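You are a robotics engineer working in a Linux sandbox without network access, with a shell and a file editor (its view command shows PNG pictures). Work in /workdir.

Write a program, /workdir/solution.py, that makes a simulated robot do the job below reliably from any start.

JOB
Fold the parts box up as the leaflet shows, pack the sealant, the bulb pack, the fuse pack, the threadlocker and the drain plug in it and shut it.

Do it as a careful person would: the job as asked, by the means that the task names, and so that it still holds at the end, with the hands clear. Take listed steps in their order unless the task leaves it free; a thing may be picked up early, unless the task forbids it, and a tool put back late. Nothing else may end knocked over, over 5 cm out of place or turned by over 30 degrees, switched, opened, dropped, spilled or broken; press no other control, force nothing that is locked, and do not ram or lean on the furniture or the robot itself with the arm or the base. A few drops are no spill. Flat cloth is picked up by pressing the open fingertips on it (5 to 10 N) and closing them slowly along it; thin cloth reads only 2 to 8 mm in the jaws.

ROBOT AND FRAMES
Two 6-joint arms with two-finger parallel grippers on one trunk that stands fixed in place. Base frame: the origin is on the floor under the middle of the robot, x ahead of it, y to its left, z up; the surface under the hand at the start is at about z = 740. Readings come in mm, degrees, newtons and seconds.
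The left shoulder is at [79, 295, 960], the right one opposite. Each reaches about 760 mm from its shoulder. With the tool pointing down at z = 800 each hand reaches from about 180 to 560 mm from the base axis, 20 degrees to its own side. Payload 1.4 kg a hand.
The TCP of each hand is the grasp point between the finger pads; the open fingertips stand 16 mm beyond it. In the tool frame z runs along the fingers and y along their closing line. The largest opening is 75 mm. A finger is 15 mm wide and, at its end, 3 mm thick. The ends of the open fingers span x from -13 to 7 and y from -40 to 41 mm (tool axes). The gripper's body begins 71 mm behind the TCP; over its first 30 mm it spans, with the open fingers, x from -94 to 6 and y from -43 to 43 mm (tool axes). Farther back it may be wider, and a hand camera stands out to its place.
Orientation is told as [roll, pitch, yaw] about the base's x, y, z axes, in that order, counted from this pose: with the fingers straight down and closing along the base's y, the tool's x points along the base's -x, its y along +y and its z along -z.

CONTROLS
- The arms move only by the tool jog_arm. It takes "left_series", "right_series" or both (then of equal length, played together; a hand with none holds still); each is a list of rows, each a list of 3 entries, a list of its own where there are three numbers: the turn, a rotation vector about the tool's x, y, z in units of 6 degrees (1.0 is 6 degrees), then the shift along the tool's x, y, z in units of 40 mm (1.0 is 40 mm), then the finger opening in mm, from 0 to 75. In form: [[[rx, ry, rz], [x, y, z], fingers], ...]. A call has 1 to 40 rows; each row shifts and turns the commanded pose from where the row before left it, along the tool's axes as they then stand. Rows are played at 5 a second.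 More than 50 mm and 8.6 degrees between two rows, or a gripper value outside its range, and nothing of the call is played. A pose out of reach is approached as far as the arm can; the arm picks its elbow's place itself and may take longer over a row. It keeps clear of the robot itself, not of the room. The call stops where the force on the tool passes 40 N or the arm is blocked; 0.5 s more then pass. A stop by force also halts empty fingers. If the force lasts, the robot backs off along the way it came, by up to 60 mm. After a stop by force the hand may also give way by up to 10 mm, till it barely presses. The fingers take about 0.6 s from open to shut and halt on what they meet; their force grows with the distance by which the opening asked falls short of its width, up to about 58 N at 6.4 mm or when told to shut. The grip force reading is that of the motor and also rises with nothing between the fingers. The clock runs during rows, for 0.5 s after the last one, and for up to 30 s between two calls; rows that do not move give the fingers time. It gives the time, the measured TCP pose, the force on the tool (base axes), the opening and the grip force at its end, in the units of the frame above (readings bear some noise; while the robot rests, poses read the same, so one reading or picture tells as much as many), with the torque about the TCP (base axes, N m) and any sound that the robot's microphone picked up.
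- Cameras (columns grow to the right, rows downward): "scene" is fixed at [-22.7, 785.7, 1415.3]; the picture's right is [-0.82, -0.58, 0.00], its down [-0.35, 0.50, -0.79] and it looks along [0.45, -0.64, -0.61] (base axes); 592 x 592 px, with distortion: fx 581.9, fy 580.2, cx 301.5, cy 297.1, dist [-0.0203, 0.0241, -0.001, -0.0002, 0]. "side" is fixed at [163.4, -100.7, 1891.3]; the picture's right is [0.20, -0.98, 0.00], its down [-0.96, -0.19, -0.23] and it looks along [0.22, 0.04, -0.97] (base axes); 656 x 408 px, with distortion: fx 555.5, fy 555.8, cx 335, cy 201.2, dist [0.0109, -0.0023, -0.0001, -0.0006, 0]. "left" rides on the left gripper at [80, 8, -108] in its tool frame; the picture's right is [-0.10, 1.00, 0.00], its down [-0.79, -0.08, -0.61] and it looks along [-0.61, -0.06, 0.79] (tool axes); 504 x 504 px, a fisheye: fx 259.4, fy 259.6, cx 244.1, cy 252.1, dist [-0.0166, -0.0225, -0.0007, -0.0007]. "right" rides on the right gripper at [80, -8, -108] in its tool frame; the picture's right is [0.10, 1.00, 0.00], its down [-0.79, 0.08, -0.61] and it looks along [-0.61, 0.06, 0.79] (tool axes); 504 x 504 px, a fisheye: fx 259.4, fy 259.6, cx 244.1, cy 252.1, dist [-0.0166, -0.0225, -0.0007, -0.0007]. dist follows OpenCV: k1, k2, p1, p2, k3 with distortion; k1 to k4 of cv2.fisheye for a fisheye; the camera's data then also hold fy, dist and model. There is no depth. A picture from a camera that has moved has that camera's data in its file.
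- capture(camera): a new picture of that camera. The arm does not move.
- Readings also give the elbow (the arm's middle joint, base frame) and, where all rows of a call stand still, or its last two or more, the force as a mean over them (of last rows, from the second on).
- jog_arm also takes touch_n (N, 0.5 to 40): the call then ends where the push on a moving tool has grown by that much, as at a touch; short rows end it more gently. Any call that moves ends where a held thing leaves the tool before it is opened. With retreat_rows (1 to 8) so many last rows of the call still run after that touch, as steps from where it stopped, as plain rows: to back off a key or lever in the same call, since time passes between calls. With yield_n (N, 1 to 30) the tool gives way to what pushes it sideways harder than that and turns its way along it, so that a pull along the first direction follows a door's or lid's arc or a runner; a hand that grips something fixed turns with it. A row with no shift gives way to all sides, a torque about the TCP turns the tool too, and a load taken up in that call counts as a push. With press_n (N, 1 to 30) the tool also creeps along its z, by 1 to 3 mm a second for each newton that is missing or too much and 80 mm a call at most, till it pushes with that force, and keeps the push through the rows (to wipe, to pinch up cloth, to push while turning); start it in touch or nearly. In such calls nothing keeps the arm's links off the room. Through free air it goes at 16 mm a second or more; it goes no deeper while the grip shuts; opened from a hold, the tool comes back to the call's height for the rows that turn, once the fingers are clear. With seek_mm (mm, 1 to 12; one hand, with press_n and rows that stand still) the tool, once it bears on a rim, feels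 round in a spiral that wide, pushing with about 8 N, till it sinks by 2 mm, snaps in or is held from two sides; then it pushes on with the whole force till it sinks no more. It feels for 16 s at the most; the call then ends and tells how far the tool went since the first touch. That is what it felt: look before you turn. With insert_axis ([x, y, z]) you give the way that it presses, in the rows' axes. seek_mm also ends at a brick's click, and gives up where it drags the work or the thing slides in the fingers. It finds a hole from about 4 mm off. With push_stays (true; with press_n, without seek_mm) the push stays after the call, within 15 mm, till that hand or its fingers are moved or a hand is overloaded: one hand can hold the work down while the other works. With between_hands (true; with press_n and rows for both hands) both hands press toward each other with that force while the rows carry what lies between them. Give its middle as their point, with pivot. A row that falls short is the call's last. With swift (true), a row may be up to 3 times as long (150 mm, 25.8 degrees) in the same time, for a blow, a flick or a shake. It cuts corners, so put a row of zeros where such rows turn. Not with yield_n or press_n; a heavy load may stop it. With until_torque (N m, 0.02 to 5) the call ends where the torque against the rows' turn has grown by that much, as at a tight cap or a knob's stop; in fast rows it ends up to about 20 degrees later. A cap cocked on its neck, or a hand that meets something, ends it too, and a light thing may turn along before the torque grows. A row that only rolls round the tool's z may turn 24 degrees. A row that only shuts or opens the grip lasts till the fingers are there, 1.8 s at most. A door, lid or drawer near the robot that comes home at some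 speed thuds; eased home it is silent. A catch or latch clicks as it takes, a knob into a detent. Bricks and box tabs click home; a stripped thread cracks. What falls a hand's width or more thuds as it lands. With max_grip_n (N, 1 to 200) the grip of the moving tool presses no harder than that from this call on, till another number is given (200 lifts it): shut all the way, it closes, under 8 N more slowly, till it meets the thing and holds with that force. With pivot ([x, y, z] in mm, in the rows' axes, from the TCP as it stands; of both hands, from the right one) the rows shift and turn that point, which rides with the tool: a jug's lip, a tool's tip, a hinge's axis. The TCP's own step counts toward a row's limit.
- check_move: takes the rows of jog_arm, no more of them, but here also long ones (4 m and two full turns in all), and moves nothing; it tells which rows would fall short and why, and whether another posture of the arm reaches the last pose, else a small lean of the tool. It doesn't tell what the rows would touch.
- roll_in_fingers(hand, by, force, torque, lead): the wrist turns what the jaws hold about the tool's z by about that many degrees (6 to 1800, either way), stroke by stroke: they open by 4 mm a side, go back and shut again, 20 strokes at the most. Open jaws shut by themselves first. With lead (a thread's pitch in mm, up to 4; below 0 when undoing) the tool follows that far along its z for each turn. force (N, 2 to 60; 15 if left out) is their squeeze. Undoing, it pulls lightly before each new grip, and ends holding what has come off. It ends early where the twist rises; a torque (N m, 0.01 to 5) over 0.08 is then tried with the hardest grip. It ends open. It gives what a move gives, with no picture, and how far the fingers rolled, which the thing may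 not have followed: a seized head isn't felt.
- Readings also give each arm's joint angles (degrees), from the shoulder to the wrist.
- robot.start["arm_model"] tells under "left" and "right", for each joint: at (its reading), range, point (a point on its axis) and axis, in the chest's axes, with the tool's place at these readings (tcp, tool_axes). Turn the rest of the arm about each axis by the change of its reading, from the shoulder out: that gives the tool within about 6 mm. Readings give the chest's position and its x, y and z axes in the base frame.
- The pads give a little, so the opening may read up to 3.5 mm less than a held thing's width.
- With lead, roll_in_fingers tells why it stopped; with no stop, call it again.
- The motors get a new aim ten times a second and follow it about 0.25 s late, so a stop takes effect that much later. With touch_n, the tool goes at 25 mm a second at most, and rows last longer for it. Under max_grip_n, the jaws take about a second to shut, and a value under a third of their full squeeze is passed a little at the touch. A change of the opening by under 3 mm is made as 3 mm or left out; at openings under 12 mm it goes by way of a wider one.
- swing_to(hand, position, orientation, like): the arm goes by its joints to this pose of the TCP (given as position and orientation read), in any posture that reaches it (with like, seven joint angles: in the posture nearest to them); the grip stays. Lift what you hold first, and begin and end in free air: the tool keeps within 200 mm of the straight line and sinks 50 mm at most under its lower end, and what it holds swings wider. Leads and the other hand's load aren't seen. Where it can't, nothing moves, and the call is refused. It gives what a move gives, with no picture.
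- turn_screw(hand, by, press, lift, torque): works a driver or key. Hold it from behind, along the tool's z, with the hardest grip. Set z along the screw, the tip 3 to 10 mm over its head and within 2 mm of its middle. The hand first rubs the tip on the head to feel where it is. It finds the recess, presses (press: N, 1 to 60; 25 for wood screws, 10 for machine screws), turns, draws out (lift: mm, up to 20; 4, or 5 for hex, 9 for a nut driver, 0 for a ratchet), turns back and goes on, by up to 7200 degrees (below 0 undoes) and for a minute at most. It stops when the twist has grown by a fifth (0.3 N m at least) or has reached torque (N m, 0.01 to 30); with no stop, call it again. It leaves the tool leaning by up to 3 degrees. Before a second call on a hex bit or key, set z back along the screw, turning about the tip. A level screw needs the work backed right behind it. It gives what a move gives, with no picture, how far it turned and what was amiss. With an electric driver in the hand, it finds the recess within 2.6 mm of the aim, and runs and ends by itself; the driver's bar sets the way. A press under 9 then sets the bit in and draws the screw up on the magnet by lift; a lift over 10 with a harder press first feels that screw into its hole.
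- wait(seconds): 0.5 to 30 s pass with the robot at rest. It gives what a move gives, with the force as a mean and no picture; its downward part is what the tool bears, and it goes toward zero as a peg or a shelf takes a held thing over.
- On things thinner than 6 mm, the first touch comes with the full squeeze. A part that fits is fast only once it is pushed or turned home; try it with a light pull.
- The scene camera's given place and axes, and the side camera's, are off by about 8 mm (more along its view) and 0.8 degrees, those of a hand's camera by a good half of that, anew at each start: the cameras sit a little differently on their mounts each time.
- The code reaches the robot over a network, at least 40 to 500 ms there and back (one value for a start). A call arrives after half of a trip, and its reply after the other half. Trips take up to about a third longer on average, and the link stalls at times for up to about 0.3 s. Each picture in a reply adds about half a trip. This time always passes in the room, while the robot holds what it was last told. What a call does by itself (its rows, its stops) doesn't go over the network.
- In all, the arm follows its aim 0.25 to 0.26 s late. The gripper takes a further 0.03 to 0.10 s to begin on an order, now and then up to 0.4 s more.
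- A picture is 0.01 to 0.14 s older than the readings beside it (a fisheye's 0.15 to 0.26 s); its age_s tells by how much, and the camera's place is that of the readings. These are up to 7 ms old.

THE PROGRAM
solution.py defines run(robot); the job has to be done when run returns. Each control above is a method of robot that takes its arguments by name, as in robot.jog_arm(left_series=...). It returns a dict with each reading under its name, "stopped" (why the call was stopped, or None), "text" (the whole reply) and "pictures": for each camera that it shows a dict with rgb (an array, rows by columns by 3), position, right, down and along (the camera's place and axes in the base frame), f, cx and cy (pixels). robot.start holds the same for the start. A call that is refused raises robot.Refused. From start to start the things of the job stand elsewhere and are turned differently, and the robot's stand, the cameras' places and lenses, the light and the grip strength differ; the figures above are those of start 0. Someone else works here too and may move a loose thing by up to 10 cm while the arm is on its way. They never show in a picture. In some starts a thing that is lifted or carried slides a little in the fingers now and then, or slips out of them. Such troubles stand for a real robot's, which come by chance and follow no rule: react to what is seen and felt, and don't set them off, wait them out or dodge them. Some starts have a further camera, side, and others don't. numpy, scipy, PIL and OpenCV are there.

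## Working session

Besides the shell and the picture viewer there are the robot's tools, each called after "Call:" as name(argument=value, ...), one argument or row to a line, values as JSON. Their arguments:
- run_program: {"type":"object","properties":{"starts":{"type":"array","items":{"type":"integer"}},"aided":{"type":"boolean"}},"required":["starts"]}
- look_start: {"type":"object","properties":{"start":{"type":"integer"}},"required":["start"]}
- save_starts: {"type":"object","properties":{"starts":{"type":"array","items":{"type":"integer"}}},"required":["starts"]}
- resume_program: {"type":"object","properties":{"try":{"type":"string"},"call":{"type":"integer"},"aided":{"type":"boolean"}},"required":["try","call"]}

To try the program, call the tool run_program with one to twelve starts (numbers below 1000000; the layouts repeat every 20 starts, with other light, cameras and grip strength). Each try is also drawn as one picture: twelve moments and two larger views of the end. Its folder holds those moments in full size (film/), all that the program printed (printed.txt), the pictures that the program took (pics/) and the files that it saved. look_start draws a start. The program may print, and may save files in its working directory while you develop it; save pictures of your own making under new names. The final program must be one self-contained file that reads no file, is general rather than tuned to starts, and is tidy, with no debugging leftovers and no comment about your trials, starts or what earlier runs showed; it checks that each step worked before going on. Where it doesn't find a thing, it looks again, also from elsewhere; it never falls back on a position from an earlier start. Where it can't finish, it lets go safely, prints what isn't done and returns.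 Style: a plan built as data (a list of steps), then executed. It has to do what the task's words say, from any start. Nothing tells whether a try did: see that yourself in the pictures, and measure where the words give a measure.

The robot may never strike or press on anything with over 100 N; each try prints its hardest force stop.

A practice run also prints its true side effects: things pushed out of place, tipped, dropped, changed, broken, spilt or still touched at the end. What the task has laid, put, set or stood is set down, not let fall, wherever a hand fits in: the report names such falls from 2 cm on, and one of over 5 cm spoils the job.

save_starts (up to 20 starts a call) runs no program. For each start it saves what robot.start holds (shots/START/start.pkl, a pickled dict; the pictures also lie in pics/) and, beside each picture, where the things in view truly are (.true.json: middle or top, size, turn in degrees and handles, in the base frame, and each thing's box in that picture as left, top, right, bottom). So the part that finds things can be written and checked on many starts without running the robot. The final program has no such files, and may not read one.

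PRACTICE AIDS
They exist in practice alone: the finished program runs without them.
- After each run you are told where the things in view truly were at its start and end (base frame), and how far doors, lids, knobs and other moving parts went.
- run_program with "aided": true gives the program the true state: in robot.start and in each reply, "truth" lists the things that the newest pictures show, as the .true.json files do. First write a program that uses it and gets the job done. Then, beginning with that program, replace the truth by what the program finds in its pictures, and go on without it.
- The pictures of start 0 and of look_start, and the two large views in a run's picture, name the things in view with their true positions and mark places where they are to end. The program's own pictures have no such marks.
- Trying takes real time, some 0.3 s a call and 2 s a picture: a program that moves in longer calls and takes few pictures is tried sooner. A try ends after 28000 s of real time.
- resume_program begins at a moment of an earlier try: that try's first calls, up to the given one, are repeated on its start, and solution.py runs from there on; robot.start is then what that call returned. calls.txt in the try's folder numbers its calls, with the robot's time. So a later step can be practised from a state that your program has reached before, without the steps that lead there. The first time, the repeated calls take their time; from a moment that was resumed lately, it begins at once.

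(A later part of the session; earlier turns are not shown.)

```bash
cd /workdir && cat dev/proto.py; echo ------; cat dev/full1.py; echo ------; cat dev/close1.py; echo -----; tail -60 runs/057_start0/solution.py
```

```text
from lib import *
class F(Folder):
    def setup(s,tap): s.last={};s.lastp=0;s.tap=tap;s.fake=isinstance(tap.r,Fake)
    def see(s,*cams,pose=True,keep=True,**guess):
        got={}
        for c in cams:
            c={'f':s.front.name,'b':s.back.name}.get(c,c);r=s.tap.capture(camera=c);got.update(truth_into(s.box,r['truth'],pose))
        if keep: s.box.angles.update({n:guess[short(n)] for n in HINGED if short(n) in guess});s.box.angles.update(got)
        if not s.fake: print(f"#{len(s.tap.log)-1}",{short(n):round(v) for n,v in got.items() if abs(v-s.last.get(n,0))>1},*([] if norm(s.box.pose-s.lastp)<1 else [s.box.pose[:2,3],round(heading(s.box.pose))]));s.last.update({n:v for n,v in got.items() if abs(v-s.last.get(n,0))>1});s.lastp=s.box.pose
    def peek(s,arm,*names):
        if not s.fake: print('  pk',*names,s.tip(arm),arm.force,arm.width,end=' ');s.see(arm.name,pose=False,keep=False)
    def tip(s,arm): return apply(inverse(s.box.pose)@arm.pose,fingertip())
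    def drag(s,goals,N=10):
        b=s.bench;spots={s.front:(0,-165),s.back:(0,308)}
        loc=lambda arm,z,F=0:s.way(hand_pose((*spots[arm],z),s.yaw_of(arm),15,at=vec(7,0,16)),60,(0,0,-F),vec(7,0,16))
        for arm in spots: b.travel(arm,loc(arm,50))
        b.hands.move({a:[loc(a,10)] for a in spots},step=20);b.hands.move({a:[loc(a,2),loc(a,2,N)] for a in spots},step=4)
        for x,y,yaw in goals:
          goal=frame(rz(yaw),(x,y,740))@(MIRROR if s.box.mirrored else np.eye(4))
          for k in range(3):
            d=goal[:3,3]-s.box.pose[:3,3];M=goal@inverse(s.box.pose)
            if norm(d)<5 and abs(heading(M))<1.5: break
            n=int(max(norm(d)/7,abs(heading(M))/1.5))+1;paths={}
            for a in spots:
                Ts=[frame(None,d*i/n)@about(s.box.pose[:3,3],Z,heading(M)*i/n)@a.aim for i in range(n+1)]
                v=Ts[1][:3,3]-Ts[0][:3,3];paths[a]=[Way(T,None,vec(0,0,-N)+.55*N*v/norm(v),vec(7,0,16)) for T in Ts]
            b.hands.move(paths,step=20);s.box.pose=goal;s.see('side')
        for a in spots: a.aim=shifted(a.pose,Z*3)
        b.hands.move({a:[Way(a.aim),Way(shifted(a.aim,Z*60))] for a in spots},step=20)
def begin(robot,pose=None):
    tap=Tap(robot);b=Bench(tap)
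    for h,a in b.arms.items(): a.offsets=CAL0[h][0];a.aim=a.pose
    b.box=Box(frame(rz(3.2),(379,64,740)) if pose is None else pose)
    f=F(b);f.setup(tap)
    if f.fake: checked(b)
    tap.extra=lambda:dict(arms={h:{k:getattr(a,k) for k in('sent','aim','lean','heading','opening')} for h,a in b.arms.items()},pose=b.box.pose.copy(),angles=dict(b.box.angles))
    return tap,b,f
def park(f,arm):
    f.bench.travel(arm,Way(hand_pose((330,330*arm.side,940))))
def shift_item(b,arm,p,yaw,to):
    P=lambda p,z,g=None:Way(hand_pose((*p,740+z),yaw),g)
    b.travel(arm,P(p,60,75));b.move(arm,P(p,4),step=15);b.move(arm,P(p,4,0),still=3,max_grip_n=10)
    b.move(arm,P(p,16),P(to,16),P(to,4),step=25);b.move(arm,P(to,4,75),still=2,max_grip_n=200);b.move(arm,P(to,70),step=30)

def resume(robot,run,call):
    """call must be the last jog of a move"""
    import glob
    log=pickle.load(open(glob.glob(f'/workdir/runs/{run}*')[0]+'/log.pkl','rb'));x=log[call][1]['extra']
    robot.start=dict(log[call][2] if isinstance(robot,Fake) else robot.start,pictures=log[0][2]['pictures'])
    if isinstance(robot,Fake): robot.T={h:x['arms'][h]['sent'] for h in SIDE}
    tap,b,f=begin(robot)
    tap.log=log[:call+1]
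    for h,a in b.arms.items(): a.__dict__.update(x['arms'][h])
    for k in range(call,len(log)):
        if k>call and log[k][0]!='capture': x=log[k][1]['extra'];break
    b.box.pose=x['pose'];b.box.angles=x['angles']
    return tap,b,f
------
import sys; sys.path.insert(0,'/workdir/dev')
from proto import *
def run(robot,pose=None):
    tap,b,f=begin(robot,pose);R,L=f.front,f.back
    pk=f.peek;f.peek=lambda *a:(print(a[1:]) if f.fake and len(a)>1 and not isinstance(a[1],str) else None)
    def crack(arm,name,*a,**k):
        for n in range(3):
            f.break_crease(arm,name,*a,**k);f.see(arm.name,**{short(name):21})
            if f.box.angles[name]+(name=='wall top')*f.box.angles['inner wall']>11: return
        raise Trouble('flat')
    try:
        park(f,L);shift_item(b,R,(421,-202),12,(340,-450))
        f.drag([(372,-38,0)]);f.see('side');park(f,L)
        crack(R,'wall top',-20,0,15,reach=57.8,angle=54)
        crack(R,'far side',-60,90,15)
        crack(R,'near side',-60,90,0,angle=42)
        park(f,R)
        crack(L,'far wing',10,-90,0)
        crack(L,'near wing',10,-90,0,angle=42)
        crack(L,'flap',0,0,0)
        f.hold(L,0,60)
        f.fold_over(R,'far side',-55,90,38,156,21,15);f.see('f',FS=95,FFE=-40,FBE=-40)
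        f.fold_over(R,'near side',-55,90,38,156,21,15);f.see('f',NS=95,NFE=-40,NBE=-40)
        f.raise_hand(L,100);park(f,L);f.see('side');f.hold(R,-15,-124,45)
        f.fold_ear(L,'far','back',156,3,15);f.see('b',FBE=88)
        f.fold_ear(L,'near','back',156,3);f.see('b',NBE=88)
        f.raise_hand(R,100);f.hold(L,0,235)
        f.fold_ear(R,'far','front',152,3,10);f.see('f',FFE=86)
        f.fold_ear(R,'near','front',152,3);f.see('f',NFE=86)
        f.raise_front();f.see('f',FW=50,WT=8,IW=16)
        f.roll_front();f.peek=pk;f.hook_tabs();f.see('f',FW=90,WT=90,IW=90);f.press_tabs();f.see('f')
    except Trouble as e: print('TROUBLE',e)
    finally: tap.save()
------
import sys; sys.path.insert(0,'/workdir/dev')
from proto import *
def run(robot,pose=None):
    tap,b,f=resume(robot,'057',263);R,L=f.front,f.back
    f.box.pose=frame(rz(-2),(374,-29,740))
    def see(*c):
        p=f.box.pose;f.see(*c,keep=False)
        if norm(f.box.pose-p)>12: raise Trouble('moved')
    C=f.on_corner;trim=0
    def T(w,**k):
        nonlocal trim
        trim=b.hands.track(L,[w],trim=trim,within=3,**k)
        print('    err',apply(L.pose,w.at)-apply(w.pose,w.at),turn_of(L.pose[:3,:3]@w.pose[:3,:3].T),L.force,L.width,'trim',trim)
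    def upper(lid,reach,roll,opening,force=0,gap=0):
        at=fingertip(1,opening);p=f.on_lid('lid',153.9-reach,-gap,88,lid,x=-15)
        return f.way(hand_pose(p,0,18,roll,at),opening,(0,0,-force),at)
    try:
        b.move(L,*(f.pushing_lid(a,10,122,4,1,14,-10) for a in np.linspace(42,90,6)),step=14)
        f.box.angles.update({'back wall':90,'lid':60})
        b.move(L,*(f.pushing_lid(90,a,122,3,1,18,-15) for a in np.linspace(10,44,6)[1:]),step=14)
        T(upper(50,34,-44,60),step=6);see('b')
        T(upper(50,38,-22,60),step=6);see('b')
        T(C(50,68,40,low=30),step=6);see('b','scene')
        T(C(52,88,42,(3,-1),low=29),step=5);see('b')
        T(C(56,106,46,(5,-1)),step=5);see('b','scene')
        for lid,flap,reach in((64,106,54),(71,106,64),(78,103,70)):
            T(C(lid,flap,reach,(5,-1)),step=5);see('b','scene')
        f.box.angles.update({'lid':78})
        T(upper(79,70,-18,75,2),step=5,rotation=4);see('b','scene')
        f.box.angles.update({'lid':90})
        b.move(L,upper(85,70,-18,75,6),upper(92,70,-18,75,12),step=5,still=5);see('b','scene')
        b.move(L,upper(92,70,-18,75),upper(92,70,-18,75,0,90),step=10);see('b','scene')
        f.free_front();b.hands.robot.wait(seconds=20);see('b','f','scene','side')
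    except Trouble as e: print('TROUBLE',e)
    finally: tap.save()
-----
import sys; sys.path.insert(0,'/workdir/dev')
from proto import *
def run(robot,pose=None):
    tap,b,f=resume(robot,'052',221);R,L=f.front,f.back
    def see(*c):
        p=f.box.pose;f.see(*c,keep=False);print('    ',f.tip(L),L.force,L.width,f.tip(R))
        if norm(f.box.pose-p)>25: raise Trouble('moved')
    try:
        f.raise_hand(R,60);f.hold(R,0,158,38,above=60);f.fold_over(L,'flap',0,0,15,120,18,1,-25,30);f.see('b',flap=68)
        f.raise_hand(R,100);f.grip_front()
        f.lift_lid();f.box.angles['back wall']=15;f.see('b')
        b.travel(L,f.pushing_lid(14,0,205,0));b.move(L,f.pushing_lid(5,0,185,0),f.pushing_lid(5,0,132,0),step=12)
        b.move(L,*(f.pushing_lid(a,0,132,4,1.5) for a in np.linspace(10,90,12)),step=14)
        f.box.angles.update({'back wall':90,'lid':20})
        b.move(L,*(f.pushing_lid(91,a,132,3,1.5) for a in np.linspace(0,25,5)[1:]),step=14,still=10);see('f')
        b.move(L,f.pushing_lid(90,10,132,5),*(f.pushing_lid(a,10,132,15) for a in(80,65,50,38)),step=15)
        f.box.angles.update({'back wall':48,'lid':10})
        f.ungrip_front();f.hold_front();see('f')
    except Trouble as e: print('TROUBLE',e)
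    finally: tap.save()
```

View /workdir/start0/pics/000_scene.png

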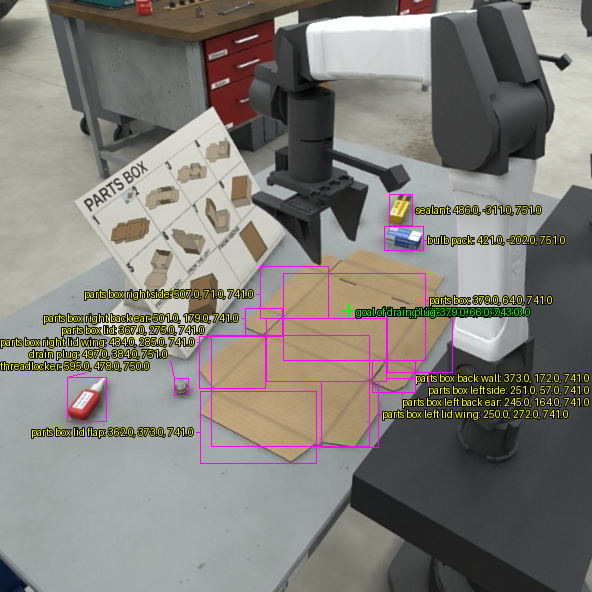

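```bash
cd /workdir && cat solution.py | tail -70; echo ----; cat dev/cal7.py; echo ----; cat dev/it3.py; echo ----; cat dev/gr1.py; echo ---; cat dev/vt.py; echo ---; cat dev/tr.py; cat dev/show.py
```

```text
import sys; sys.path.insert(0,'/workdir/dev')
from lib import *
HOME=(290,330,215,0,22,0)
TOUR=[(300,400,190,20,30,0),(280,120,220,0,22,0),(410,160,170,80,-20,-20),(400,0,130,75,20,-45),(410,40,130,-25,15,35),(370,80,120,-45,30,-45),(360,190,120,-60,30,25),(380,60,180,-80,-10,40),(410,80,120,-90,20,-15)]
def run(robot,pose=None):
    tap=Tap(robot);b=Bench(tap)
    if isinstance(robot,Fake): b.box=Box(frame(None,(400,0,740)));checked(b)
    tap.extra=lambda:dict(arms={h:{k:getattr(a,k) for k in('sent','aim','lean','heading','opening')} for h,a in b.arms.items()})
    b.blocks=[(vec(520,-350,740),vec(900,350,860),None),(vec(560,-350,740),vec(900,350,1030),None)]
    def go(arm,x,y,z,yaw,pitch,roll):
        s=arm.side;b.travel(arm,Way(hand_pose((x,y*s,740+z),yaw*s,pitch,roll*s),14),still=2);tap.capture(camera=arm.name)
    try:
        first=sorted(b.arms.values(),key=lambda a:-abs(a.pose[1,3]))
        for arm in first: go(arm,*HOME)
        tap.capture(camera='scene')
        for arm in first:
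            for p in TOUR: go(arm,*p)
            b.travel(arm,Way(hand_pose((290,330*arm.side,955),0,22)))
    except Trouble as e: print('TROUBLE',e)
    finally: tap.save()
----
from vt import *
STS=[0,1,2,3,4,5,9,10,14,16,17,18]
def shots_of(log):
    H=Hands(type('R',(),{'start':log[0][2]}));out=[]
    for n,k,r in log[1:]:
        if n=='capture':
            if k['camera'] in SIDE: out.append(Shot(H.arms[k['camera']],r['pictures'][k['camera']],{a:(a.read,a.width) for a in H.arms.values()}))
        else: H.note(r)
    return H,out
def truths(log):
    P={};items={}
    for n,k,r in log:
        for t in r.get('truth',[]):
            if t['name']=='parts box': c=t['centre'];y=t['yaw']
            elif 'now' in t: n=t['name'][10:];P[TN.get(n,n)]=t['centre']
            elif 'parts' not in t['name']: items[t['name']]=t
    d=vec(*P['flap'][:2])-vec(*P['inner wall'][:2]);y=math.degrees(math.atan2(d[1],d[0]))-90
    T=frame(rz(y),[*c[:2],740])
    return (T@np.diag([-1.,1,1,1]) if abs(wrapped(y))>90 else T),items
def survey(st):
    log=load(f'060_start{st}' if st in STS else f'061_start{st}');H,shots=shots_of(log);T,items=truths(log);f=f'/workdir/dev/cal_{st}.pk'
    if os.path.exists(f):
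        E,B=pickle.load(open(f,'rb'));box=Box(B)
        for h in E: H.arms[h].set_errors(E[h])
    else:
        wide=[view_of(s) for s in shots if view_of(s).eye[2]>TABLE+270];t=time.time()
        box=search_box(Box(frame(None,(400,0,TABLE))),wide,np.arange(0,360,4))
        if box.pose[0,0]<0: box.pose=box.pose@np.diag([-1.,1,1,1])
        good=calibrate(list(H.arms.values()),shots,box)
        print(st,len(wide),len(good),vec(*(box.pose[:2,3]-T[:2,3]),heading(box.pose@inverse(T))),round(time.time()-t,1),*[a.errors for a in H.arms.values()])
        pickle.dump(({h:a.errors for h,a in H.arms.items()},box.pose),open(f,'wb'))
    return H,shots,box,T,items
if __name__=='__main__':
    for st in sys.argv[1:]: survey(int(st))
----
from cal7 import *
for st in map(int,sys.argv[1:]):
    H,shots,box,T,items=survey(st);V=[view_of(s) for s in shots];o=f'{st} |';t=time.time()
    W=[v for v in V if v.eye[2]>TABLE+270];taken=[]
    for n,k in KINDS.items():
        q,P=search_thing(k,W,WHOLE_TABLE,taken);t_=items[n];g=apply(frame(rz(t_['yaw']),[*t_['centre'][:2],740]),(k.grip,0,0))
        taken.append((apply(P,(k.grip,0,0)),k.width/2+24))
        f,Q=search_thing(k,W,WHOLE_TABLE,taken+[(g,k.length*.5+40)])
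        o+=f" {q:.2f}/{f:.2f} "+(f"{(apply(P,(k.grip,0,0))-g)[:2]} {wrapped(heading(P)-t_['yaw']) if k.length>30 else 0:.0f} |" if P is not None else 'NONE |')
    print(o,Q is not None and Q[:2,3])
----
from cal7 import *
def layout(st):
    items={}
    for f in glob.glob(f'/workdir/shots/{st}/pics/*.true.json'):
        d=json.load(open(f));d=d if isinstance(d,list) else d.get('things',d)
        for t in d:
            if t['name'] in KINDS or t['name']=='parts box': items[t['name']]=t
    return items
if __name__=='__main__':
  for st in range(20):
    I=layout(st);o=f"{st} box {I['parts box']['centre'][:2]} {I['parts box']['yaw']} "
    for n,k in KINDS.items():
        if n not in I: o+=' ?';continue
        t=I[n];g=apply(frame(rz(t['yaw']),[*t['centre'][:2],745]),(k.grip,0,0));side=1 if g[1]>0 else -1;best=None
        for roll in sorted(range(-45,46,5),key=abs):
            for pitch in sorted(range(-20,66,5),key=lambda p:abs(p-10)):
                for yaw in ([0,180] if k.length>30 else range(0,360,30)):
                    T=hand_pose(g,t['yaw']+yaw,pitch,roll)
                    if min(joints_for(side,T)[1],joints_for(side,shifted(T,Z*45))[1])>3 and gap_to_block(arm_balls(side,joints_for(side,T)[0],60),*CHEST_PLATE)>16: best=(roll,pitch,round(wrapped(t['yaw']+yaw)));break
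                if best: break
            if best: break
        if not best or best[:2]!=(0,10): o+=f" {n[:4]}{g[:2].round().astype(int).tolist()}{best}"
    print(o)
---
from lib import *
import glob,time
def load(run): return pickle.load(open(sorted(glob.glob('/workdir/runs/'+run) or glob.glob('/workdir/runs/'+run+'*'))[-1]+'/log.pkl','rb'))
def views(log,cal=CAL0):
    st=log[0][2];M={h:inverse(read_pose(st,h))@camera_pose(st['pictures'][h]) for h in SIDE};last=st
    for i,(n,k,r) in enumerate(log):
        if 'left_position' in r: last=r
        if n=='capture' and k['camera'] in SIDE:
            h=k['camera'];p=r['pictures'][h]
            q={a:joints_for(SIDE[a],read_pose(last,a))[0]+cal[a][0] for a in SIDE}
            q[h]=joints_for(SIDE[h],camera_pose(p)@inverse(M[h]))[0]+cal[h][0]
            balls=np.vstack([arm_balls(SIDE[a],q[a],last[a+'_grip_width']) for a in SIDE])
            yield i,h,View(p,forward(SIDE[h],q[h])@M[h]@small_move(cal[h][1]),balls),r,k
def draw(view,box,W=504,text=''):
    m=cv2.resize(view.lens['rgb'][:,:,::-1],None,fx=W/504,fy=W/504,interpolation=cv2.INTER_CUBIC).copy();fr=box.frames();e=visible_edges(fr,view)
    for p,k in zip((view.pixels(placed(fr,e.panel,e.point))+.5)*W/504-.5,e.kind): cv2.circle(m,tuple((p*16).astype(int)),22,[(0,0,255),(0,255,0),(255,0,0),(255,255,0)][k],-1,cv2.LINE_AA,4)
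    m=m[::-1,::-1].copy();cv2.putText(m,text,(5,18),0,.6,(0,255,255),2);return m
def sheet(ims,n):
    ims=list(ims)
    while len(ims)%n: ims.append(ims[0]*0)
    cv2.imwrite('/workdir/v/m.png',np.vstack([np.hstack(ims[i:i+n]) for i in range(0,len(ims),n)]))
if __name__=='__main__':
    log=load(sys.argv[1]);lo,hi=int(sys.argv[2]),int(sys.argv[3]);true=Box(np.eye(4));rng=np.random.default_rng(0);ims=[];V={i:(h,v) for i,h,v,r,k in views(log)}
    for i,(n,k,r) in enumerate(log):
        if 'truth' not in r or n not in('capture','start'): continue
        if i: true.angles.update(k['extra']['angles']) if not i%1000 else None
        old=dict(true.angles);true.angles.update(truth_into(true,r['truth']))
        if i not in V or not lo<=i<=hi: continue
        h,v=V[i];ch=[n for n in HINGED if abs(old[n]-true.angles[n])>5];t=time.time()
        g=Box(small_move(rng.uniform(-1,1,6)*[8,8,0,0,0,1.5],true.pose[:3,3])@true.pose,dict(true.angles))
        for n in ch: g.angles[n]+=rng.uniform(-12,12)
        lee={'pose':(12,12,1.5,.4,.4,2.5)}|{n:15 if n in ch else 2 for n in HINGED if n in ch or abs(true.angles[n])>5}
        F=fit_box(g,v,lee);g=F.box
        for n in ch: g.angles[n]=search_crease(g,v,n,true.angles[n]-30+.7,true.angles[n]+30)
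        F=fit_box(g,v,lee,(5,4,3));d=F.box.pose@inverse(true.pose)
        print(i,h[0],F.found,round(F.share,2),F.box.pose[:3,3]-true.pose[:3,3],turn_of(d[:3,:3]),' '.join(f"{'*'*(n in ch)}{short(n)}{true.angles[n]:.0f}:{F.box.angles[n]-true.angles[n]:+.1f}~{F.doubt[n]:.1f}" for n in F.doubt if n in ch or abs(F.box.angles[n]-true.angles[n])>1.5),round(time.time()-t,1))
        ims.append(draw(v,F.box,text=str(i)))
    sheet(ims[:12],3)
---
from lib import *
import glob
run=sorted(glob.glob('/workdir/runs/'+(sys.argv[1] if sys.argv[1]!='-' else '')+'*'))[-1]
log=pickle.load(open(run+'/log.pkl','rb'));lo,hi=int(sys.argv[2]),int(sys.argv[3])
for i,(n,k,r) in enumerate(log):
    if lo<=i<=hi and n=='jog_arm':
        for h in SIDE:
            if h+'_series' in k:
                T=forward(SIDE[h],joints_for(SIDE[h],read_pose(r,h))[0]+CAL0[h][0])
                print(i,h[0],len(k[h+'_series']),'tip',apply(T,fingertip())-[0,0,740],'F',r[h+'_contact_force'],'w',r[h+'_grip_width'],r[h+'_finger_force'],r['stopped'] or '',r.get('heard',''))
import sys,pickle,cv2,numpy as np,glob
run=sorted(glob.glob('/workdir/runs/'+(sys.argv[1] if sys.argv[1]!='-' else '')+'*'))[-1]
log=pickle.load(open(run+'/log.pkl','rb'));cams=sys.argv[2].split(',')
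lo=int(sys.argv[3]) if len(sys.argv)>3 else 0;hi=int(sys.argv[4]) if len(sys.argv)>4 else 9999
W=int(sys.argv[5]) if len(sys.argv)>5 else 380
ims=[]
for i,(k,a,r) in enumerate(log):
    if k=='capture' and a['camera'] in cams and lo<=i<=hi:
        a=a['camera'];m=r['pictures'][a]['rgb'][:,:,::-1]
        if a=='scene' and 'start0' in run: m=m[170:450,220:500]
        if a=='side' and 'start0' in run: m=m[70:340,160:430]
        if a in('left','right'): m=m[::-1,::-1]
        m=cv2.resize(m,(W,W),interpolation=cv2.INTER_CUBIC).copy();cv2.putText(m,f'{i} {a}',(5,18),0,.6,(0,0,255),2);ims.append(m)
n=max(1,min(len(ims),1560//W))
while len(ims)%n: ims.append(ims[0]*0)
cv2.imwrite('/workdir/v/m.png',np.vstack([np.hstack(ims[i:i+n]) for i in range(0,len(ims),n)]))
```

```bash
cd /workdir && ls v | head -50; ls runs | tail -20; cat dev/lay.py | head -40; cat dev/dry.py; cat dev/sl1.py; cat dev/te1.py; cat dev/feas.py
```

```text
a.png
m.png
mosaic0.png
052_start0
053_start0
054_start0
055_start0
056_start0
057_start0
058_start0
059_start0
060_start0
060_start1
060_start10
060_start14
060_start16
060_start17
060_start18
060_start2
060_start3
060_start4
060_start5
060_start9
import json,glob,numpy as np,cv2,pickle
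from kin import *
ims=[]
for i in range(20):
    th={}
    for f in glob.glob(f'../shots/{i}/pics/*.true.json'):
        d=json.load(open(f));d=d if isinstance(d,list) else d.get('things',d)
        for t in d: th[t['name']]=t
    if i==0: print([k for k in th if not k.startswith('parts box ')]);print(th['sealant'])
    st=pickle.load(open(f'../shots/{i}/start.pkl','rb'))
    c=st['pictures'].get('side') or st['pictures']['scene']
    xs,ys=np.meshgrid(np.arange(850,0,-4.),np.arange(700,-700,-4.),indexing='ij')
    uv=project(c,app(inv(camT(c)),np.stack([xs,ys,xs*0+740],-1))).astype(np.float32)
    m=cv2.remap(c['rgb'][:,:,::-1],uv[...,0],uv[...,1],cv2.INTER_LINEAR).copy()
    for x in (150,365,520): cv2.line(m,(0,(850-x)//4),(349,(850-x)//4),(0,0,255),1)
    cv2.line(m,(175,0),(175,212),(0,0,255),1)
    cv2.putText(m,f"{i} {'side' if 'side' in st['pictures'] else 'scene'}",(5,16),0,.55,(255,0,0),2);ims.append(m)
    b=th.get('parts box');print(i,b and (b['centre'][:2],b['yaw']),[(k[:5],*map(int,th[k]['centre'][:2])) for k in ('sealant','bulb pack','fuse pack','threadlocker','drain plug') if k in th])
cv2.imwrite('../v/m.png',np.vstack([np.hstack(ims[i:i+4]) for i in range(0,20,4)]))
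import sys,runpy
from proto import *
ns=runpy.run_path(os.environ.get('S','/workdir/solution.py'))
for a in sys.argv[1:] or ['']:
    r=Fake(0);print('--',a)
    try: ns['run'](r,*([frame(None,(*map(float,a.split(',')),740))] if a else []))
    except Trouble as e:
        import traceback;print('TROUBLE',e,[(f.name,f.lineno) for f in traceback.extract_tb(e.__traceback__)][1:4])
    print('time',r.t)
from lib import *
import itertools
ang=dict.fromkeys(HINGED,90.)|{'back wall':0,'lid':0,'flap':67,'far wing':98,'near wing':98}
box=Box(np.eye(4),ang);rng=np.random.default_rng(int(sys.argv[1]));N=list(KINDS)
HALF={n:vec(k.length/2,k.width/2) for n,k in KINDS.items()}
def fingers(n,x,y,yaw,pitch):
    k=KINDS[n];f=FINGER_BALLS+vec(0,k.width/2+4,0,0);b=np.vstack([f,f*vec(1,-1,1,1)]);T=hand_pose((x,y,7),yaw,pitch);b[:,:3]=apply(T,b[:,:3]);return b
WALLS=[(vec(98.7,-80,0),vec(110,80,54)),(vec(-110,-80,0),vec(-98.7,80,54)),(vec(-110,-90,0),vec(110,-72,56)),(vec(38,74,0),vec(110,84,52)),(vec(-110,74,0),vec(-38,84,52))]
def score(P,Yw,order,verbose=False):
    m=[];done=[]
    for i in order:
        n=N[i];x,y=P[i];h=HALF[n][::-1] if Yw[i] else HALF[n]
        hs=[h] if n!='threadlocker' else [a[::-1] if Yw[i] else a for a in (vec(56,5),vec(25,16))];g=[];new=[]
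        for h in hs:
            lo,hi=vec(x-h[0],y-h[1],0),vec(x+h[0],y+h[1],KINDS[n].height+3);new.append((lo,hi))
            g+=[92-abs(x)-h[0],lo[1]+66,75-hi[1]]
            for l,u in done: g.append(np.maximum(l-hi,lo-u)[:2].max()-1)
        for yaw in ([90,-90] if Yw[i] else [0]):
            b=fingers(n,x,y,yaw,18);g+=[gap_to_block(b,l,u)+3 for l,u in WALLS+done]
        if verbose: print(n,np.round(P[i]),Yw[i],round(min(g),1))
        m+=g;done+=new
    return -np.log(np.exp(-np.array(m)/1.).sum())
best=(-99,);import time;t=time.time()
while time.time()-t<300:
    P=rng.uniform(-1,1,(5,2))*[55,40];Yw=rng.integers(0,2,5);order=np.arange(5);s=score(P,Yw,order)
    for it in range(900):
        Q=P.copy();i=rng.integers(5);Q[i]+=rng.normal(0,rng.choice([1.5,5,30]),2);o=order;Y2=Yw.copy()
        if rng.random()<.1: Y2[i]^=1
        q=score(Q,Y2,o)
        if q>s-.3*rng.random()*(it<600): P,s,order,Yw=Q,q,o,Y2
    if s>best[0]: best=s,P,Yw,order
print(best[0]);score(*best[1:],True)
from cal7 import *
np.set_printoptions(precision=2)
for st in STS:
    H,shots,box,T,items=survey(st);V=[view_of(s) for s in shots];G=[WHOLE_TABLE.ground(v) for v in V];o=str(st)
    x=WHOLE_TABLE.points[:,0,0];inside=abs(WHOLE_TABLE.points[0,:,1])<500
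    for f in (lambda g:g.light,lambda g:g.warm):
        M=middle_of(G,f)[:,inside];d=np.median(M[:-2]-M[2:],axis=1)[10:75];k=np.argsort(-abs(d));k2=[i for i in k if abs(i-k[0])>3][0];o+=f'  {x[11+k[0]]:.0f} {d[k[0]]:.3f} ({x[11+k2]:.0f} {d[k2]:.3f})'
    S=find_stand(V);print(o,S[:2,3],round(heading(S)))
from proto import *
import itertools
class Rec:
    """records waypoints instead of moving"""
    def __init__(s,x,y,yaw=0,**ang):
        r=Fake(0);s.hands=Hands(r);s.arms=s.hands.arms;s.box=Box(frame(rz(yaw),(x,y,740)))
        s.box.angles.update({n:ang[short(n)] for n in HINGED if short(n) in ang});s.w={}
        for a in s.arms.values(): a.aim=hand_pose((330,400*a.side,1000))
        s.f=Folder(s)
    def travel(s,arm,w): arm.aim=w.pose;s.move(arm,w)
    def move(s,arm,*ways,**k):
        o=s.hands.other(arm);ob=arm_balls(o.side,joints_for(o.side,o.aim)[0],o.opening)
        for w in ways:
            g=arm.opening if w.opening is None else w.opening
            if g==0 and 'max_grip_n' in k or g==0 and arm.opening>40: g=arm.opening
            arm.opening=g
            for T in between(arm.aim,w.pose,steps_between(arm.aim,w.pose,30,15),w.at):
                q,m=joints_for(arm.side,T);b=arm_balls(arm.side,q,g);body=b[FINGER_BALL_COUNT:]
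                for key,v in (('J',m),('arm',gap_to_balls(b,ob)),('pl',gap_to_block(b,*CHEST_PLATE)),('tb',(body[:,2]-body[:,3]).min()-740),('bx',s.box.gap(body[:20]) if k.get('bx',1) else 99)):
                    if v<s.w.get(key,99): s.w[key]=v
                    if key=='J' and v==s.w['J']: s.q=q
            arm.aim=w.pose
            q=joints_for(arm.side,w.pose)[0];q=q+np.degrees(jacobian(arm.side,q,w.at).T@np.asarray(w.force,float)/JOINT_STIFFNESS);b=arm_balls(arm.side,q,g)
            for key,v in (('cpl',gap_to_block(b,*CHEST_PLATE)),('carm',gap_to_balls(b,ob)),('cJ',joints_for(arm.side,forward(arm.side,q))[1])):
                if v<s.w.get(key,60): s.w[key]=v
    def score(s): return min(s.w['J']*2-8,s.w.get('arm',99)-20,s.w.get('pl',99)-16,s.w['tb']-12,s.w.get('bx',99)-6,s.w.get('cpl',99)-16,s.w.get('carm',99)-20,s.w.get('cJ',99)*3)
    def __str__(s): return ' '.join(f'{k}{v:.0f}' for k,v in s.w.items())+(f' q{s.q.round().astype(int).tolist()}' if s.w['J']<6 else '')
def search(title,fn,grid,places,top=2,**ang):
    print('==',title)
    for pl in places:
        res=[]
        for a in itertools.product(*grid):
            r=Rec(*pl,**ang);fn(r.f,*a);res.append((r.score(),a,r))
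        res.sort(key=lambda t:-t[0]);print(pl,' | '.join(f'{s:.0f} {a} {r}' for s,a,r in res[:top]))
```

```bash
cd /workdir && cat > dev/leaf.py <<'EOF'
from cal7 import *
H,shots,box,T,items=survey(0);V=[view_of(s) for s in shots];S=find_stand(V);print(S[:3,3],heading(S))
best=None
ims=[]
u,v=np.meshgrid(np.arange(215,-215,-.5),np.arange(310,0,-.5));c,s=cos_sin(STAND_LEAN)
P=apply(S,np.dstack([v*s+10,u,v*c+3]))
sc=[(v_.shows(P[::20,::20].reshape(-1,3)).mean()/norm(v_.eye-P[300,430]),i) for i,v_ in enumerate(V)]
for _,i in sorted(sc)[::-1][:2]:
    ims.append(cv2.remap(V[i].lens['rgb'][:,:,::-1].copy(),V[i].pixels(P).astype(np.float32),None,cv2.INTER_CUBIC))
cv2.imwrite('/workdir/v/m.png',np.hstack(ims))
EOF
cd dev && python leaf.py
```

```text
[600. 120. 740.] 14.0
```

View /workdir/v/m.png

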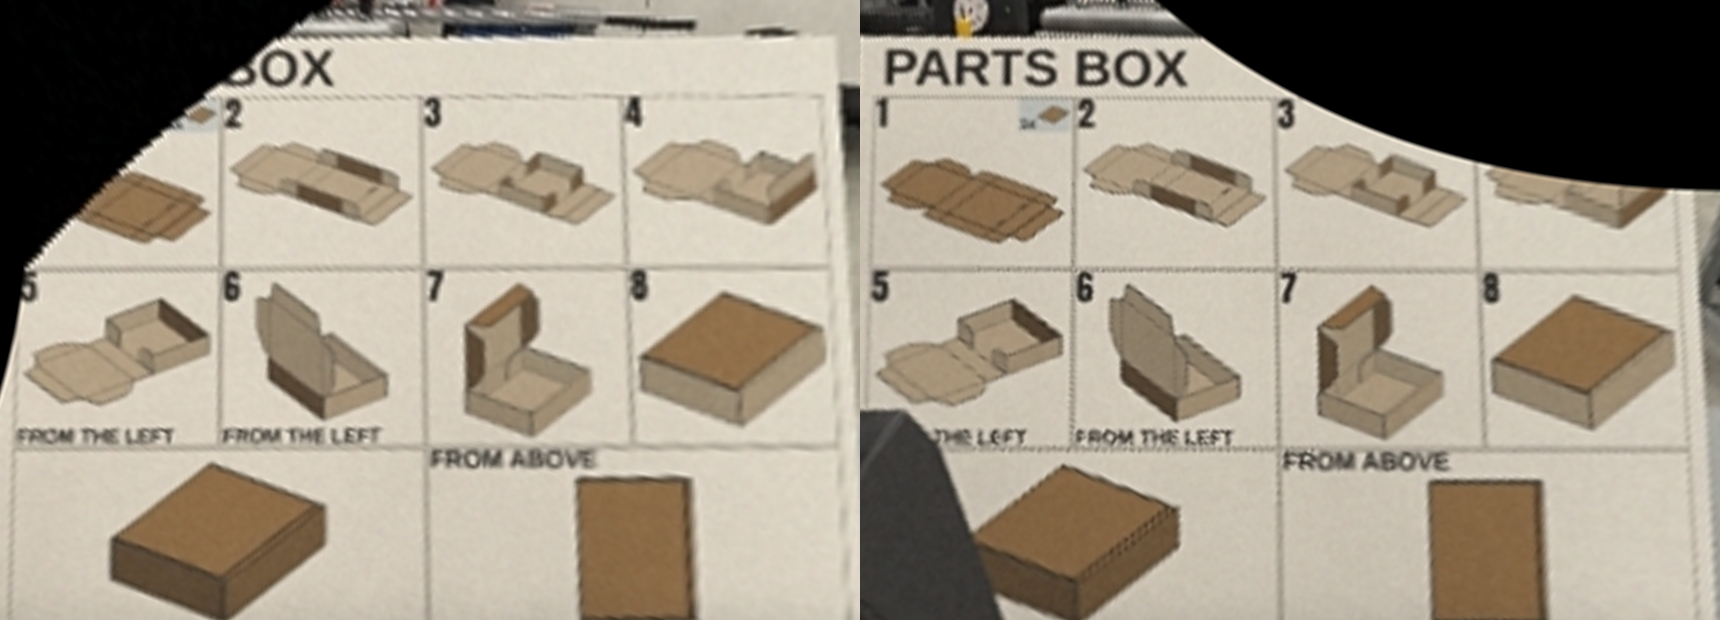

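```bash
cd /workdir && df -h . | tail -1 && ls runs/060_start0 runs/060_start0/pics | head -20 && du -sh runs && python - <<'EOF'
import re
p='/workdir/src/p4_motion.py';s=open(p).read()
s=s.replace('''        self.opening = 75.0
        self.note(reply)''','''        self.opening = 75.0
        self.load = NO_BALLS                            # balls round what it carries, in the tool frame
        self.note(reply)''')
s=s.replace('''FRICTION = vec(''','''NO_BALLS = np.zeros((0, 4))
FRICTION = vec(''')
s=s.replace('''        self.heard = ""
        self.waiting = None
''','''        self.heard = ""
''')
s=s.replace('''        reply = self.robot.jog_arm(**series, **options)
        self.note(reply)''','''        try:
            reply = self.robot.jog_arm(**series, **options)
        except self.robot.Refused as refusal:
            reply = self.robot.wait(seconds=0.5) | {"stopped": str(refusal)}
        self.note(reply)''')
s=s.replace('''            for arm in self.arms.values():
                wanted, arm.sent = arm.sent, read_pose(reply, arm.name)
                if arm not in queues and arm.lean.any():
                    self.waiting = {arm: arm.way_back(wanted, arm.opening)}
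            if self.waiting:
                waiting, self.waiting = self.waiting, None
                self.play(waiting)
        return why
''','''            pressing = {arm: arm.sent for arm in self.arms.values() if arm not in queues and arm.lean.any()}
            for arm in self.arms.values():
                arm.sent = read_pose(reply, arm.name)
            for arm, wanted in pressing.items():
                self.play({arm: arm.way_back(wanted, arm.opening)})
        return why
''')
s=s.replace('''            elif "left the tool" in why and row:''','''            elif "left the tool" in why and row and not any(len(arm.load) for arm in queues):''')
open(p,'w').write(s)
EOF
cat > src/p5_bench.py <<'EOF'
# ---------------------------------------------------------------- the work place

Block = namedtuple("Block", "low high pose")
POSE_LEEWAY = (12, 12, 1.5, 0.4, 0.4, 2.5)

# Places to look from, for the left hand: the fingertips' x, y and height, then yaw, pitch and roll.
PARKED = (330, 330, 200, 0, 0, 0)
LOOKOUT = (290, 330, 215, 0, 22, 0)
TOUR = [(300, 400, 190, 20, 30, 0), (280, 120, 220, 0, 22, 0), (410, 160, 170, 80, -20, -20), (400, 0, 130, 75, 20, -45),
        (410, 40, 130, -25, 15, 35), (370, 80, 120, -45, 30, -45), (360, 190, 120, -60, 30, 25),
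        (380, 60, 180, -80, -10, 40), (410, 80, 120, -90, 20, -15)]
SECOND_TOUR = [(340, 480, 200, 45, 25, 0), (420, 400, 190, 10, 25, 0), (400, 260, 220, 0, 15, 0), (360, 130, 220, -30, 15, 0)]
UNSEEN = [Block(vec(520, -350, 740), vec(900, 350, 860), None), Block(vec(560, -350, 740), vec(900, 350, 1030), None)]


def stand_blocks(pose):
    return [Block(vec(-4, -STAND_HALF, 0), vec(160, STAND_HALF, 12), pose),
            Block(vec(0, -STAND_HALF, 0), vec(120, STAND_HALF, STAND_LENGTH), pose @ frame(ry(STAND_LEAN), (8, 0, 0)))]


def thing_block(name, pose):
    kind = KINDS[name]
    half = vec(kind.length / 2 + abs(kind.grip), kind.width / 2, 0)
    return Block(-half, half + kind.height * Z, pose)


def carried(balls, pose):
    return np.c_[apply(pose, balls[:, :3]), balls[:, 3]]


class Bench:
    """The hands together with what is known of the things round them."""

    def __init__(self, robot):
        self.hands = Hands(robot)
        self.arms = self.hands.arms
        self.box = None
        self.fixtures = UNSEEN                          # blocks to keep off
        self.table_edge = 0.0
        self.things = {}                                # the pose of each, with its origin under the place to grip
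        self.random = np.random.default_rng(1)

    # ---- moving

    def gap_to_things(self, balls, but=None):
        return min((gap_to_block(balls, *thing_block(name, pose)) for name, pose in self.things.items() if name != but),
                   default=999)

    def gap_to_fixtures(self, balls):
        return min(gap_to_block(balls, *block) for block in self.fixtures)

    def room(self, arm, q, opening):
        """How much more room than needed the arm has: to the other arm, the chest, the table and the rest."""
        balls = np.vstack([carried(arm.load, arm.pose_at(q)), arm.balls_at(q, opening)])
        hand = balls[:len(arm.load) + HAND_BALL_COUNT + 4]
        lowest = (hand[:, 2] - hand[:, 3]).min() - TABLE
        return vec(gap_to_balls(balls, self.hands.other(arm).balls()) - 28, gap_to_block(balls, *CHEST_PLATE) - 22,
                   lowest - 25, self.gap_to_fixtures(balls) - 22, self.gap_to_things(hand) - 14 if lowest < 50 else 99,
                   self.box.gap(hand) - 22 if self.box and lowest < 290 else 99)

    def route(self, arm, goal, opening):
        """Joint angles that lead to the goal without touching anything."""
        start = arm.reach(arm.aim)[0]
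        need = np.minimum(0, np.minimum(self.room(arm, start, opening), self.room(arm, goal, opening)) - 3)

        def line(a, b):
            return np.linspace(a, b, int(abs(a - b).max() / 3.5) + 2)[1:]

        def moved(q, shift):
            return joints_for(arm.side, shifted(forward(arm.side, q), shift))

        def clear(q, shift=np.zeros(3)):
            q, margin = moved(q, shift)
            return margin > 0.5 and (self.room(arm, q, opening) >= need).all()

        def free(*corners):
            return all(clear(q) for a, b in zip(corners, corners[1:]) for q in self.random.permutation(line(a, b)))

        def drawn_off(q, reach):
            drawn, margin = moved(q, self.random.normal(vec(0, 0.3 * arm.side, 0.7) * reach, 0.4 * reach))
            return drawn if margin > 1 and free(q, drawn) else q

        straight = [start, *line(start, goal)]
        lifts = [next((lift for lift in range(0, 90, 8) if clear(q, lift * Z)), 0) for q in straight]
        hopping = [moved(q, max(lifts[max(0, k - 1):k + 2]) * Z)[0] for k, q in enumerate(straight)] + [goal]
        if free(start, *hopping):
            return hopping
        for attempt in range(120):
            first, last = (drawn_off(q, 50 + 2 * attempt) for q in (start, goal))
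            if free(first, last):
                return np.vstack([line(start, first), line(first, last), line(last, goal)])
        raise Trouble(f"the {arm.name} arm has no free way to {np.round(arm.pose_at(goal)[:3, 3])}")

    def travel(self, arm, way, still=0, step=45):
        """A quick move through free air."""
        opening = arm.opening if way.opening is None else way.opening
        route = [arm.reach(arm.aim)[0], *self.route(arm, arm.joints(way.pose), max(opening, arm.opening, arm.width))]
        ways = [Way(arm.pose_at(q), way.opening) for last, q in zip(route, route[1:]) if norm(q - last) > 0.01]
        self.hands.move({arm: ways or [way]}, step=step, rotation=8, still=still)

    def move(self, arm, *ways, **options):
        self.hands.move({arm: ways}, **options)

    def go_to(self, arm, x, y, height, yaw, pitch, roll):
        pose = hand_pose((x, y * arm.side, TABLE + height), yaw * arm.side, pitch, roll * arm.side)
        if norm(pose - arm.aim) > 1:
            self.travel(arm, Way(pose, 14), still=2)

    def back_off(self, arm):
        """Takes off any force, lets go, and draws the fingers out along their length."""
        here = arm.pose
        if arm.lean.any():
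            self.move(arm, Way(arm.aim))
        self.move(arm, Way(arm.aim, min(75, arm.width + 12) if arm.opening < arm.width else None), still=2, max_grip_n=200)
        arm.load = NO_BALLS
        if self.room(arm, arm.reach(here)[0], arm.width).min() < 0:
            outs = [shifted(here, far * unit(lift * Z - here[:3, 2])) for far in (70, 50, 30, 15) for lift in (0, 1, 9)]
            self.move(arm, *[Way(out) for out in outs if self.leeway(arm, out, arm.opening) > -6][:1], step=12)

    def leeway(self, arm, pose, opening):
        """How far a pose stays within the arm's reach and off the chest and the fixtures (below 0: not enough)."""
        q, margin = arm.reach(pose)
        if margin < 0:
            return 2 * margin - 8
        balls = arm.balls_at(q, opening)
        return min(2 * margin - 8, gap_to_block(balls, *CHEST_PLATE) - 16, self.gap_to_fixtures(balls) - 8)

    # ---- looking

    def shoot(self, arm):
        picture = self.hands.robot.capture(camera=arm.name)["pictures"][arm.name]
        arm.read = joints_for(arm.side, camera_pose(picture) @ inverse(arm.told_camera))[0]
        return Shot(arm, picture, {each: (each.read, each.width) for each in self.arms.values()})

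    def tour(self, places):
        """Each hand in turn takes a picture from each of the places."""
        shots, arms = [], sorted(self.arms.values(), key=lambda arm: -abs(arm.pose[1, 3]))
        for arm in arms:
            self.go_to(arm, *LOOKOUT)
        for arm in arms:
            for place in [*places, LOOKOUT]:
                self.go_to(arm, *place)
                shots.append(self.shoot(arm))
        return shots

    def survey(self):
        """Finds the flat blank, learns from it where the hands truly are, and finds all the rest."""
        shots = []
        for places in (TOUR, SECOND_TOUR):
            shots += self.tour(places)
            box = search_box(Box(frame(None, (0, 0, TABLE))), high_views(shots), range(0, 360, 4))
            box.pose = box.pose @ np.diag([np.sign(box.pose[0, 0]), 1, 1, 1])
            if len(calibrate(list(self.arms.values()), shots, box)) >= 0.6 * len(shots):
                break
        else:
            raise Trouble("the flat parts box is not to be seen")
        views = list(map(view_of, shots))
        stand = find_stand(views)
        self.box, self.table_edge = box, find_table_edge(views)
        self.fixtures = UNSEEN if stand is None else stand_blocks(stand)
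        for name in KINDS:
            if not self.spot(name, high_views(shots), FAR_TABLE):
                shots += self.tour(SECOND_TOUR)
                if not self.spot(name, high_views(shots), FAR_TABLE):
                    raise Trouble(f"the {name} is not to be seen")

    def spot(self, name, views, grid):
        """Looks for a thing in the views and notes its pose. Tells whether it was found."""
        taken = [(pose[:3, 3], KINDS[other].width / 2 + 18) for other, pose in self.things.items() if other != name]
        quality, pose = search_thing(KINDS[name], views, grid, taken)
        if quality > 0.35:
            self.things[name] = pose @ frame(None, KINDS[name].grip * X)
        return quality > 0.35

    def sees_box(self, view, spans):
        """Corrects the box's place and creases by a view; `spans` bounds the creases that may have changed much."""
        box = Box(self.box.pose, self.box.angles | {name: np.mean(span) for name, span in spans.items()})
        leeway = {name: 2 for name in HINGED if abs(box.angles[name]) > 5} | dict.fromkeys(spans, 15) | {"pose": POSE_LEEWAY}
        box = fit_box(box, view, leeway).box
        for name in list(spans) * min(2, len(spans)):
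            box.angles[name] = search_crease(box, view, name, *spans[name])
        fit = fit_box(box, view, leeway, (5, 4, 3))
        if fit.found < 20 or fit.share < 0.6 or any(fit.doubt[name] > 5 for name in spans):
            return False
        yaw = heading(fit.box.pose @ inverse(self.box.pose))
        self.box.pose = frame(rz(yaw) @ self.box.pose[:3, :3], (*fit.box.pose[:2, 3], TABLE))
        self.box.angles = fit.box.angles
        return True

    def measure(self, arm, spans):
        """Looks at the box from where the hand is, and from elsewhere if that is not clear."""
        if self.sees_box(view_of(self.shoot(arm)), spans):
            return
        x, y = apply(self.box.pose, (0, 40, 0))[:2]
        views, known = [], self.box.pose
        for place in ((x, y * arm.side + 30, 190, -70, 15, 0), (x + 20, y * arm.side + 90, 230, -20, 5, 0)):
            self.go_to(arm, *place)
            views.append(view_of(self.shoot(arm)))
            if self.sees_box(views[-1], spans):
                return
        self.box.pose = search_box(self.box, views, range(-40, 41, 3)).pose
        if not any(self.sees_box(view, spans) for view in views):
            self.box.pose = known
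            raise Trouble("the box does not look as it should")

    def approach(self, arm, way_of):
        """Travels to a waypoint that goes by the box's place, and checks that place from there."""
        before = self.box.pose[:3, 3]
        self.travel(arm, way_of(), still=2)
        self.measure(arm, {})
        if norm(self.box.pose[:3, 3] - before) > 25:
            raise Trouble("the box has been moved")
        if norm(way_of().pose - arm.aim) > 4:
            self.travel(arm, way_of())


EOF
python - <<'EOF'
p='/workdir/src/p45_calib.py';s=open(p).read()
s=s.replace('''def sighting(''','''def high_views(shots):
    return [view for view in map(view_of, shots) if view.eye[2] > TABLE + 270]


def sighting(''')
s=s.rstrip('\n')+'\n\n\n'
open(p,'w').write(s)
p='/workdir/src/p3_vision.py';s=open(p).read()
s=s.replace('''SURE_TABLE =''','''FAR_TABLE = Grid((170, -690), (840, 690), 3.0)
SURE_TABLE =''')
s=s.replace('''# ---------------------------------------------------------------- the things to pack
''','''def find_table_edge(views):
    """The x of the table's near edge, where the warmer floor begins; 0 if it does not show."""
    grid = Grid((147, -500), (348, 500), 3.0)
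    warm = middle_of([grid.ground(view) for view in views], lambda g: g.warm)
    step = np.median(warm[:-2] - warm[2:], axis=1)
    return grid.points[step.argmax() + 1, 0, 0] if step.max() > 0.02 else 0.0


# ---------------------------------------------------------------- the things to pack
''')
s=s.rstrip('\n')+'\n\n\n'
open(p,'w').write(s)
EOF
```

```text
/dev/vda        252G  4.0G   78G   5% /
runs/060_start0:
calls.txt
film
film.png
log.pkl
pics
printed.txt
solution.py

runs/060_start0/pics:
000_left.json
000_left.png
000_right.json
000_right.png
000_scene.json
000_scene.png
000_side.json
000_side.png
002_right.json
002_right.png
2.5G	runs
```

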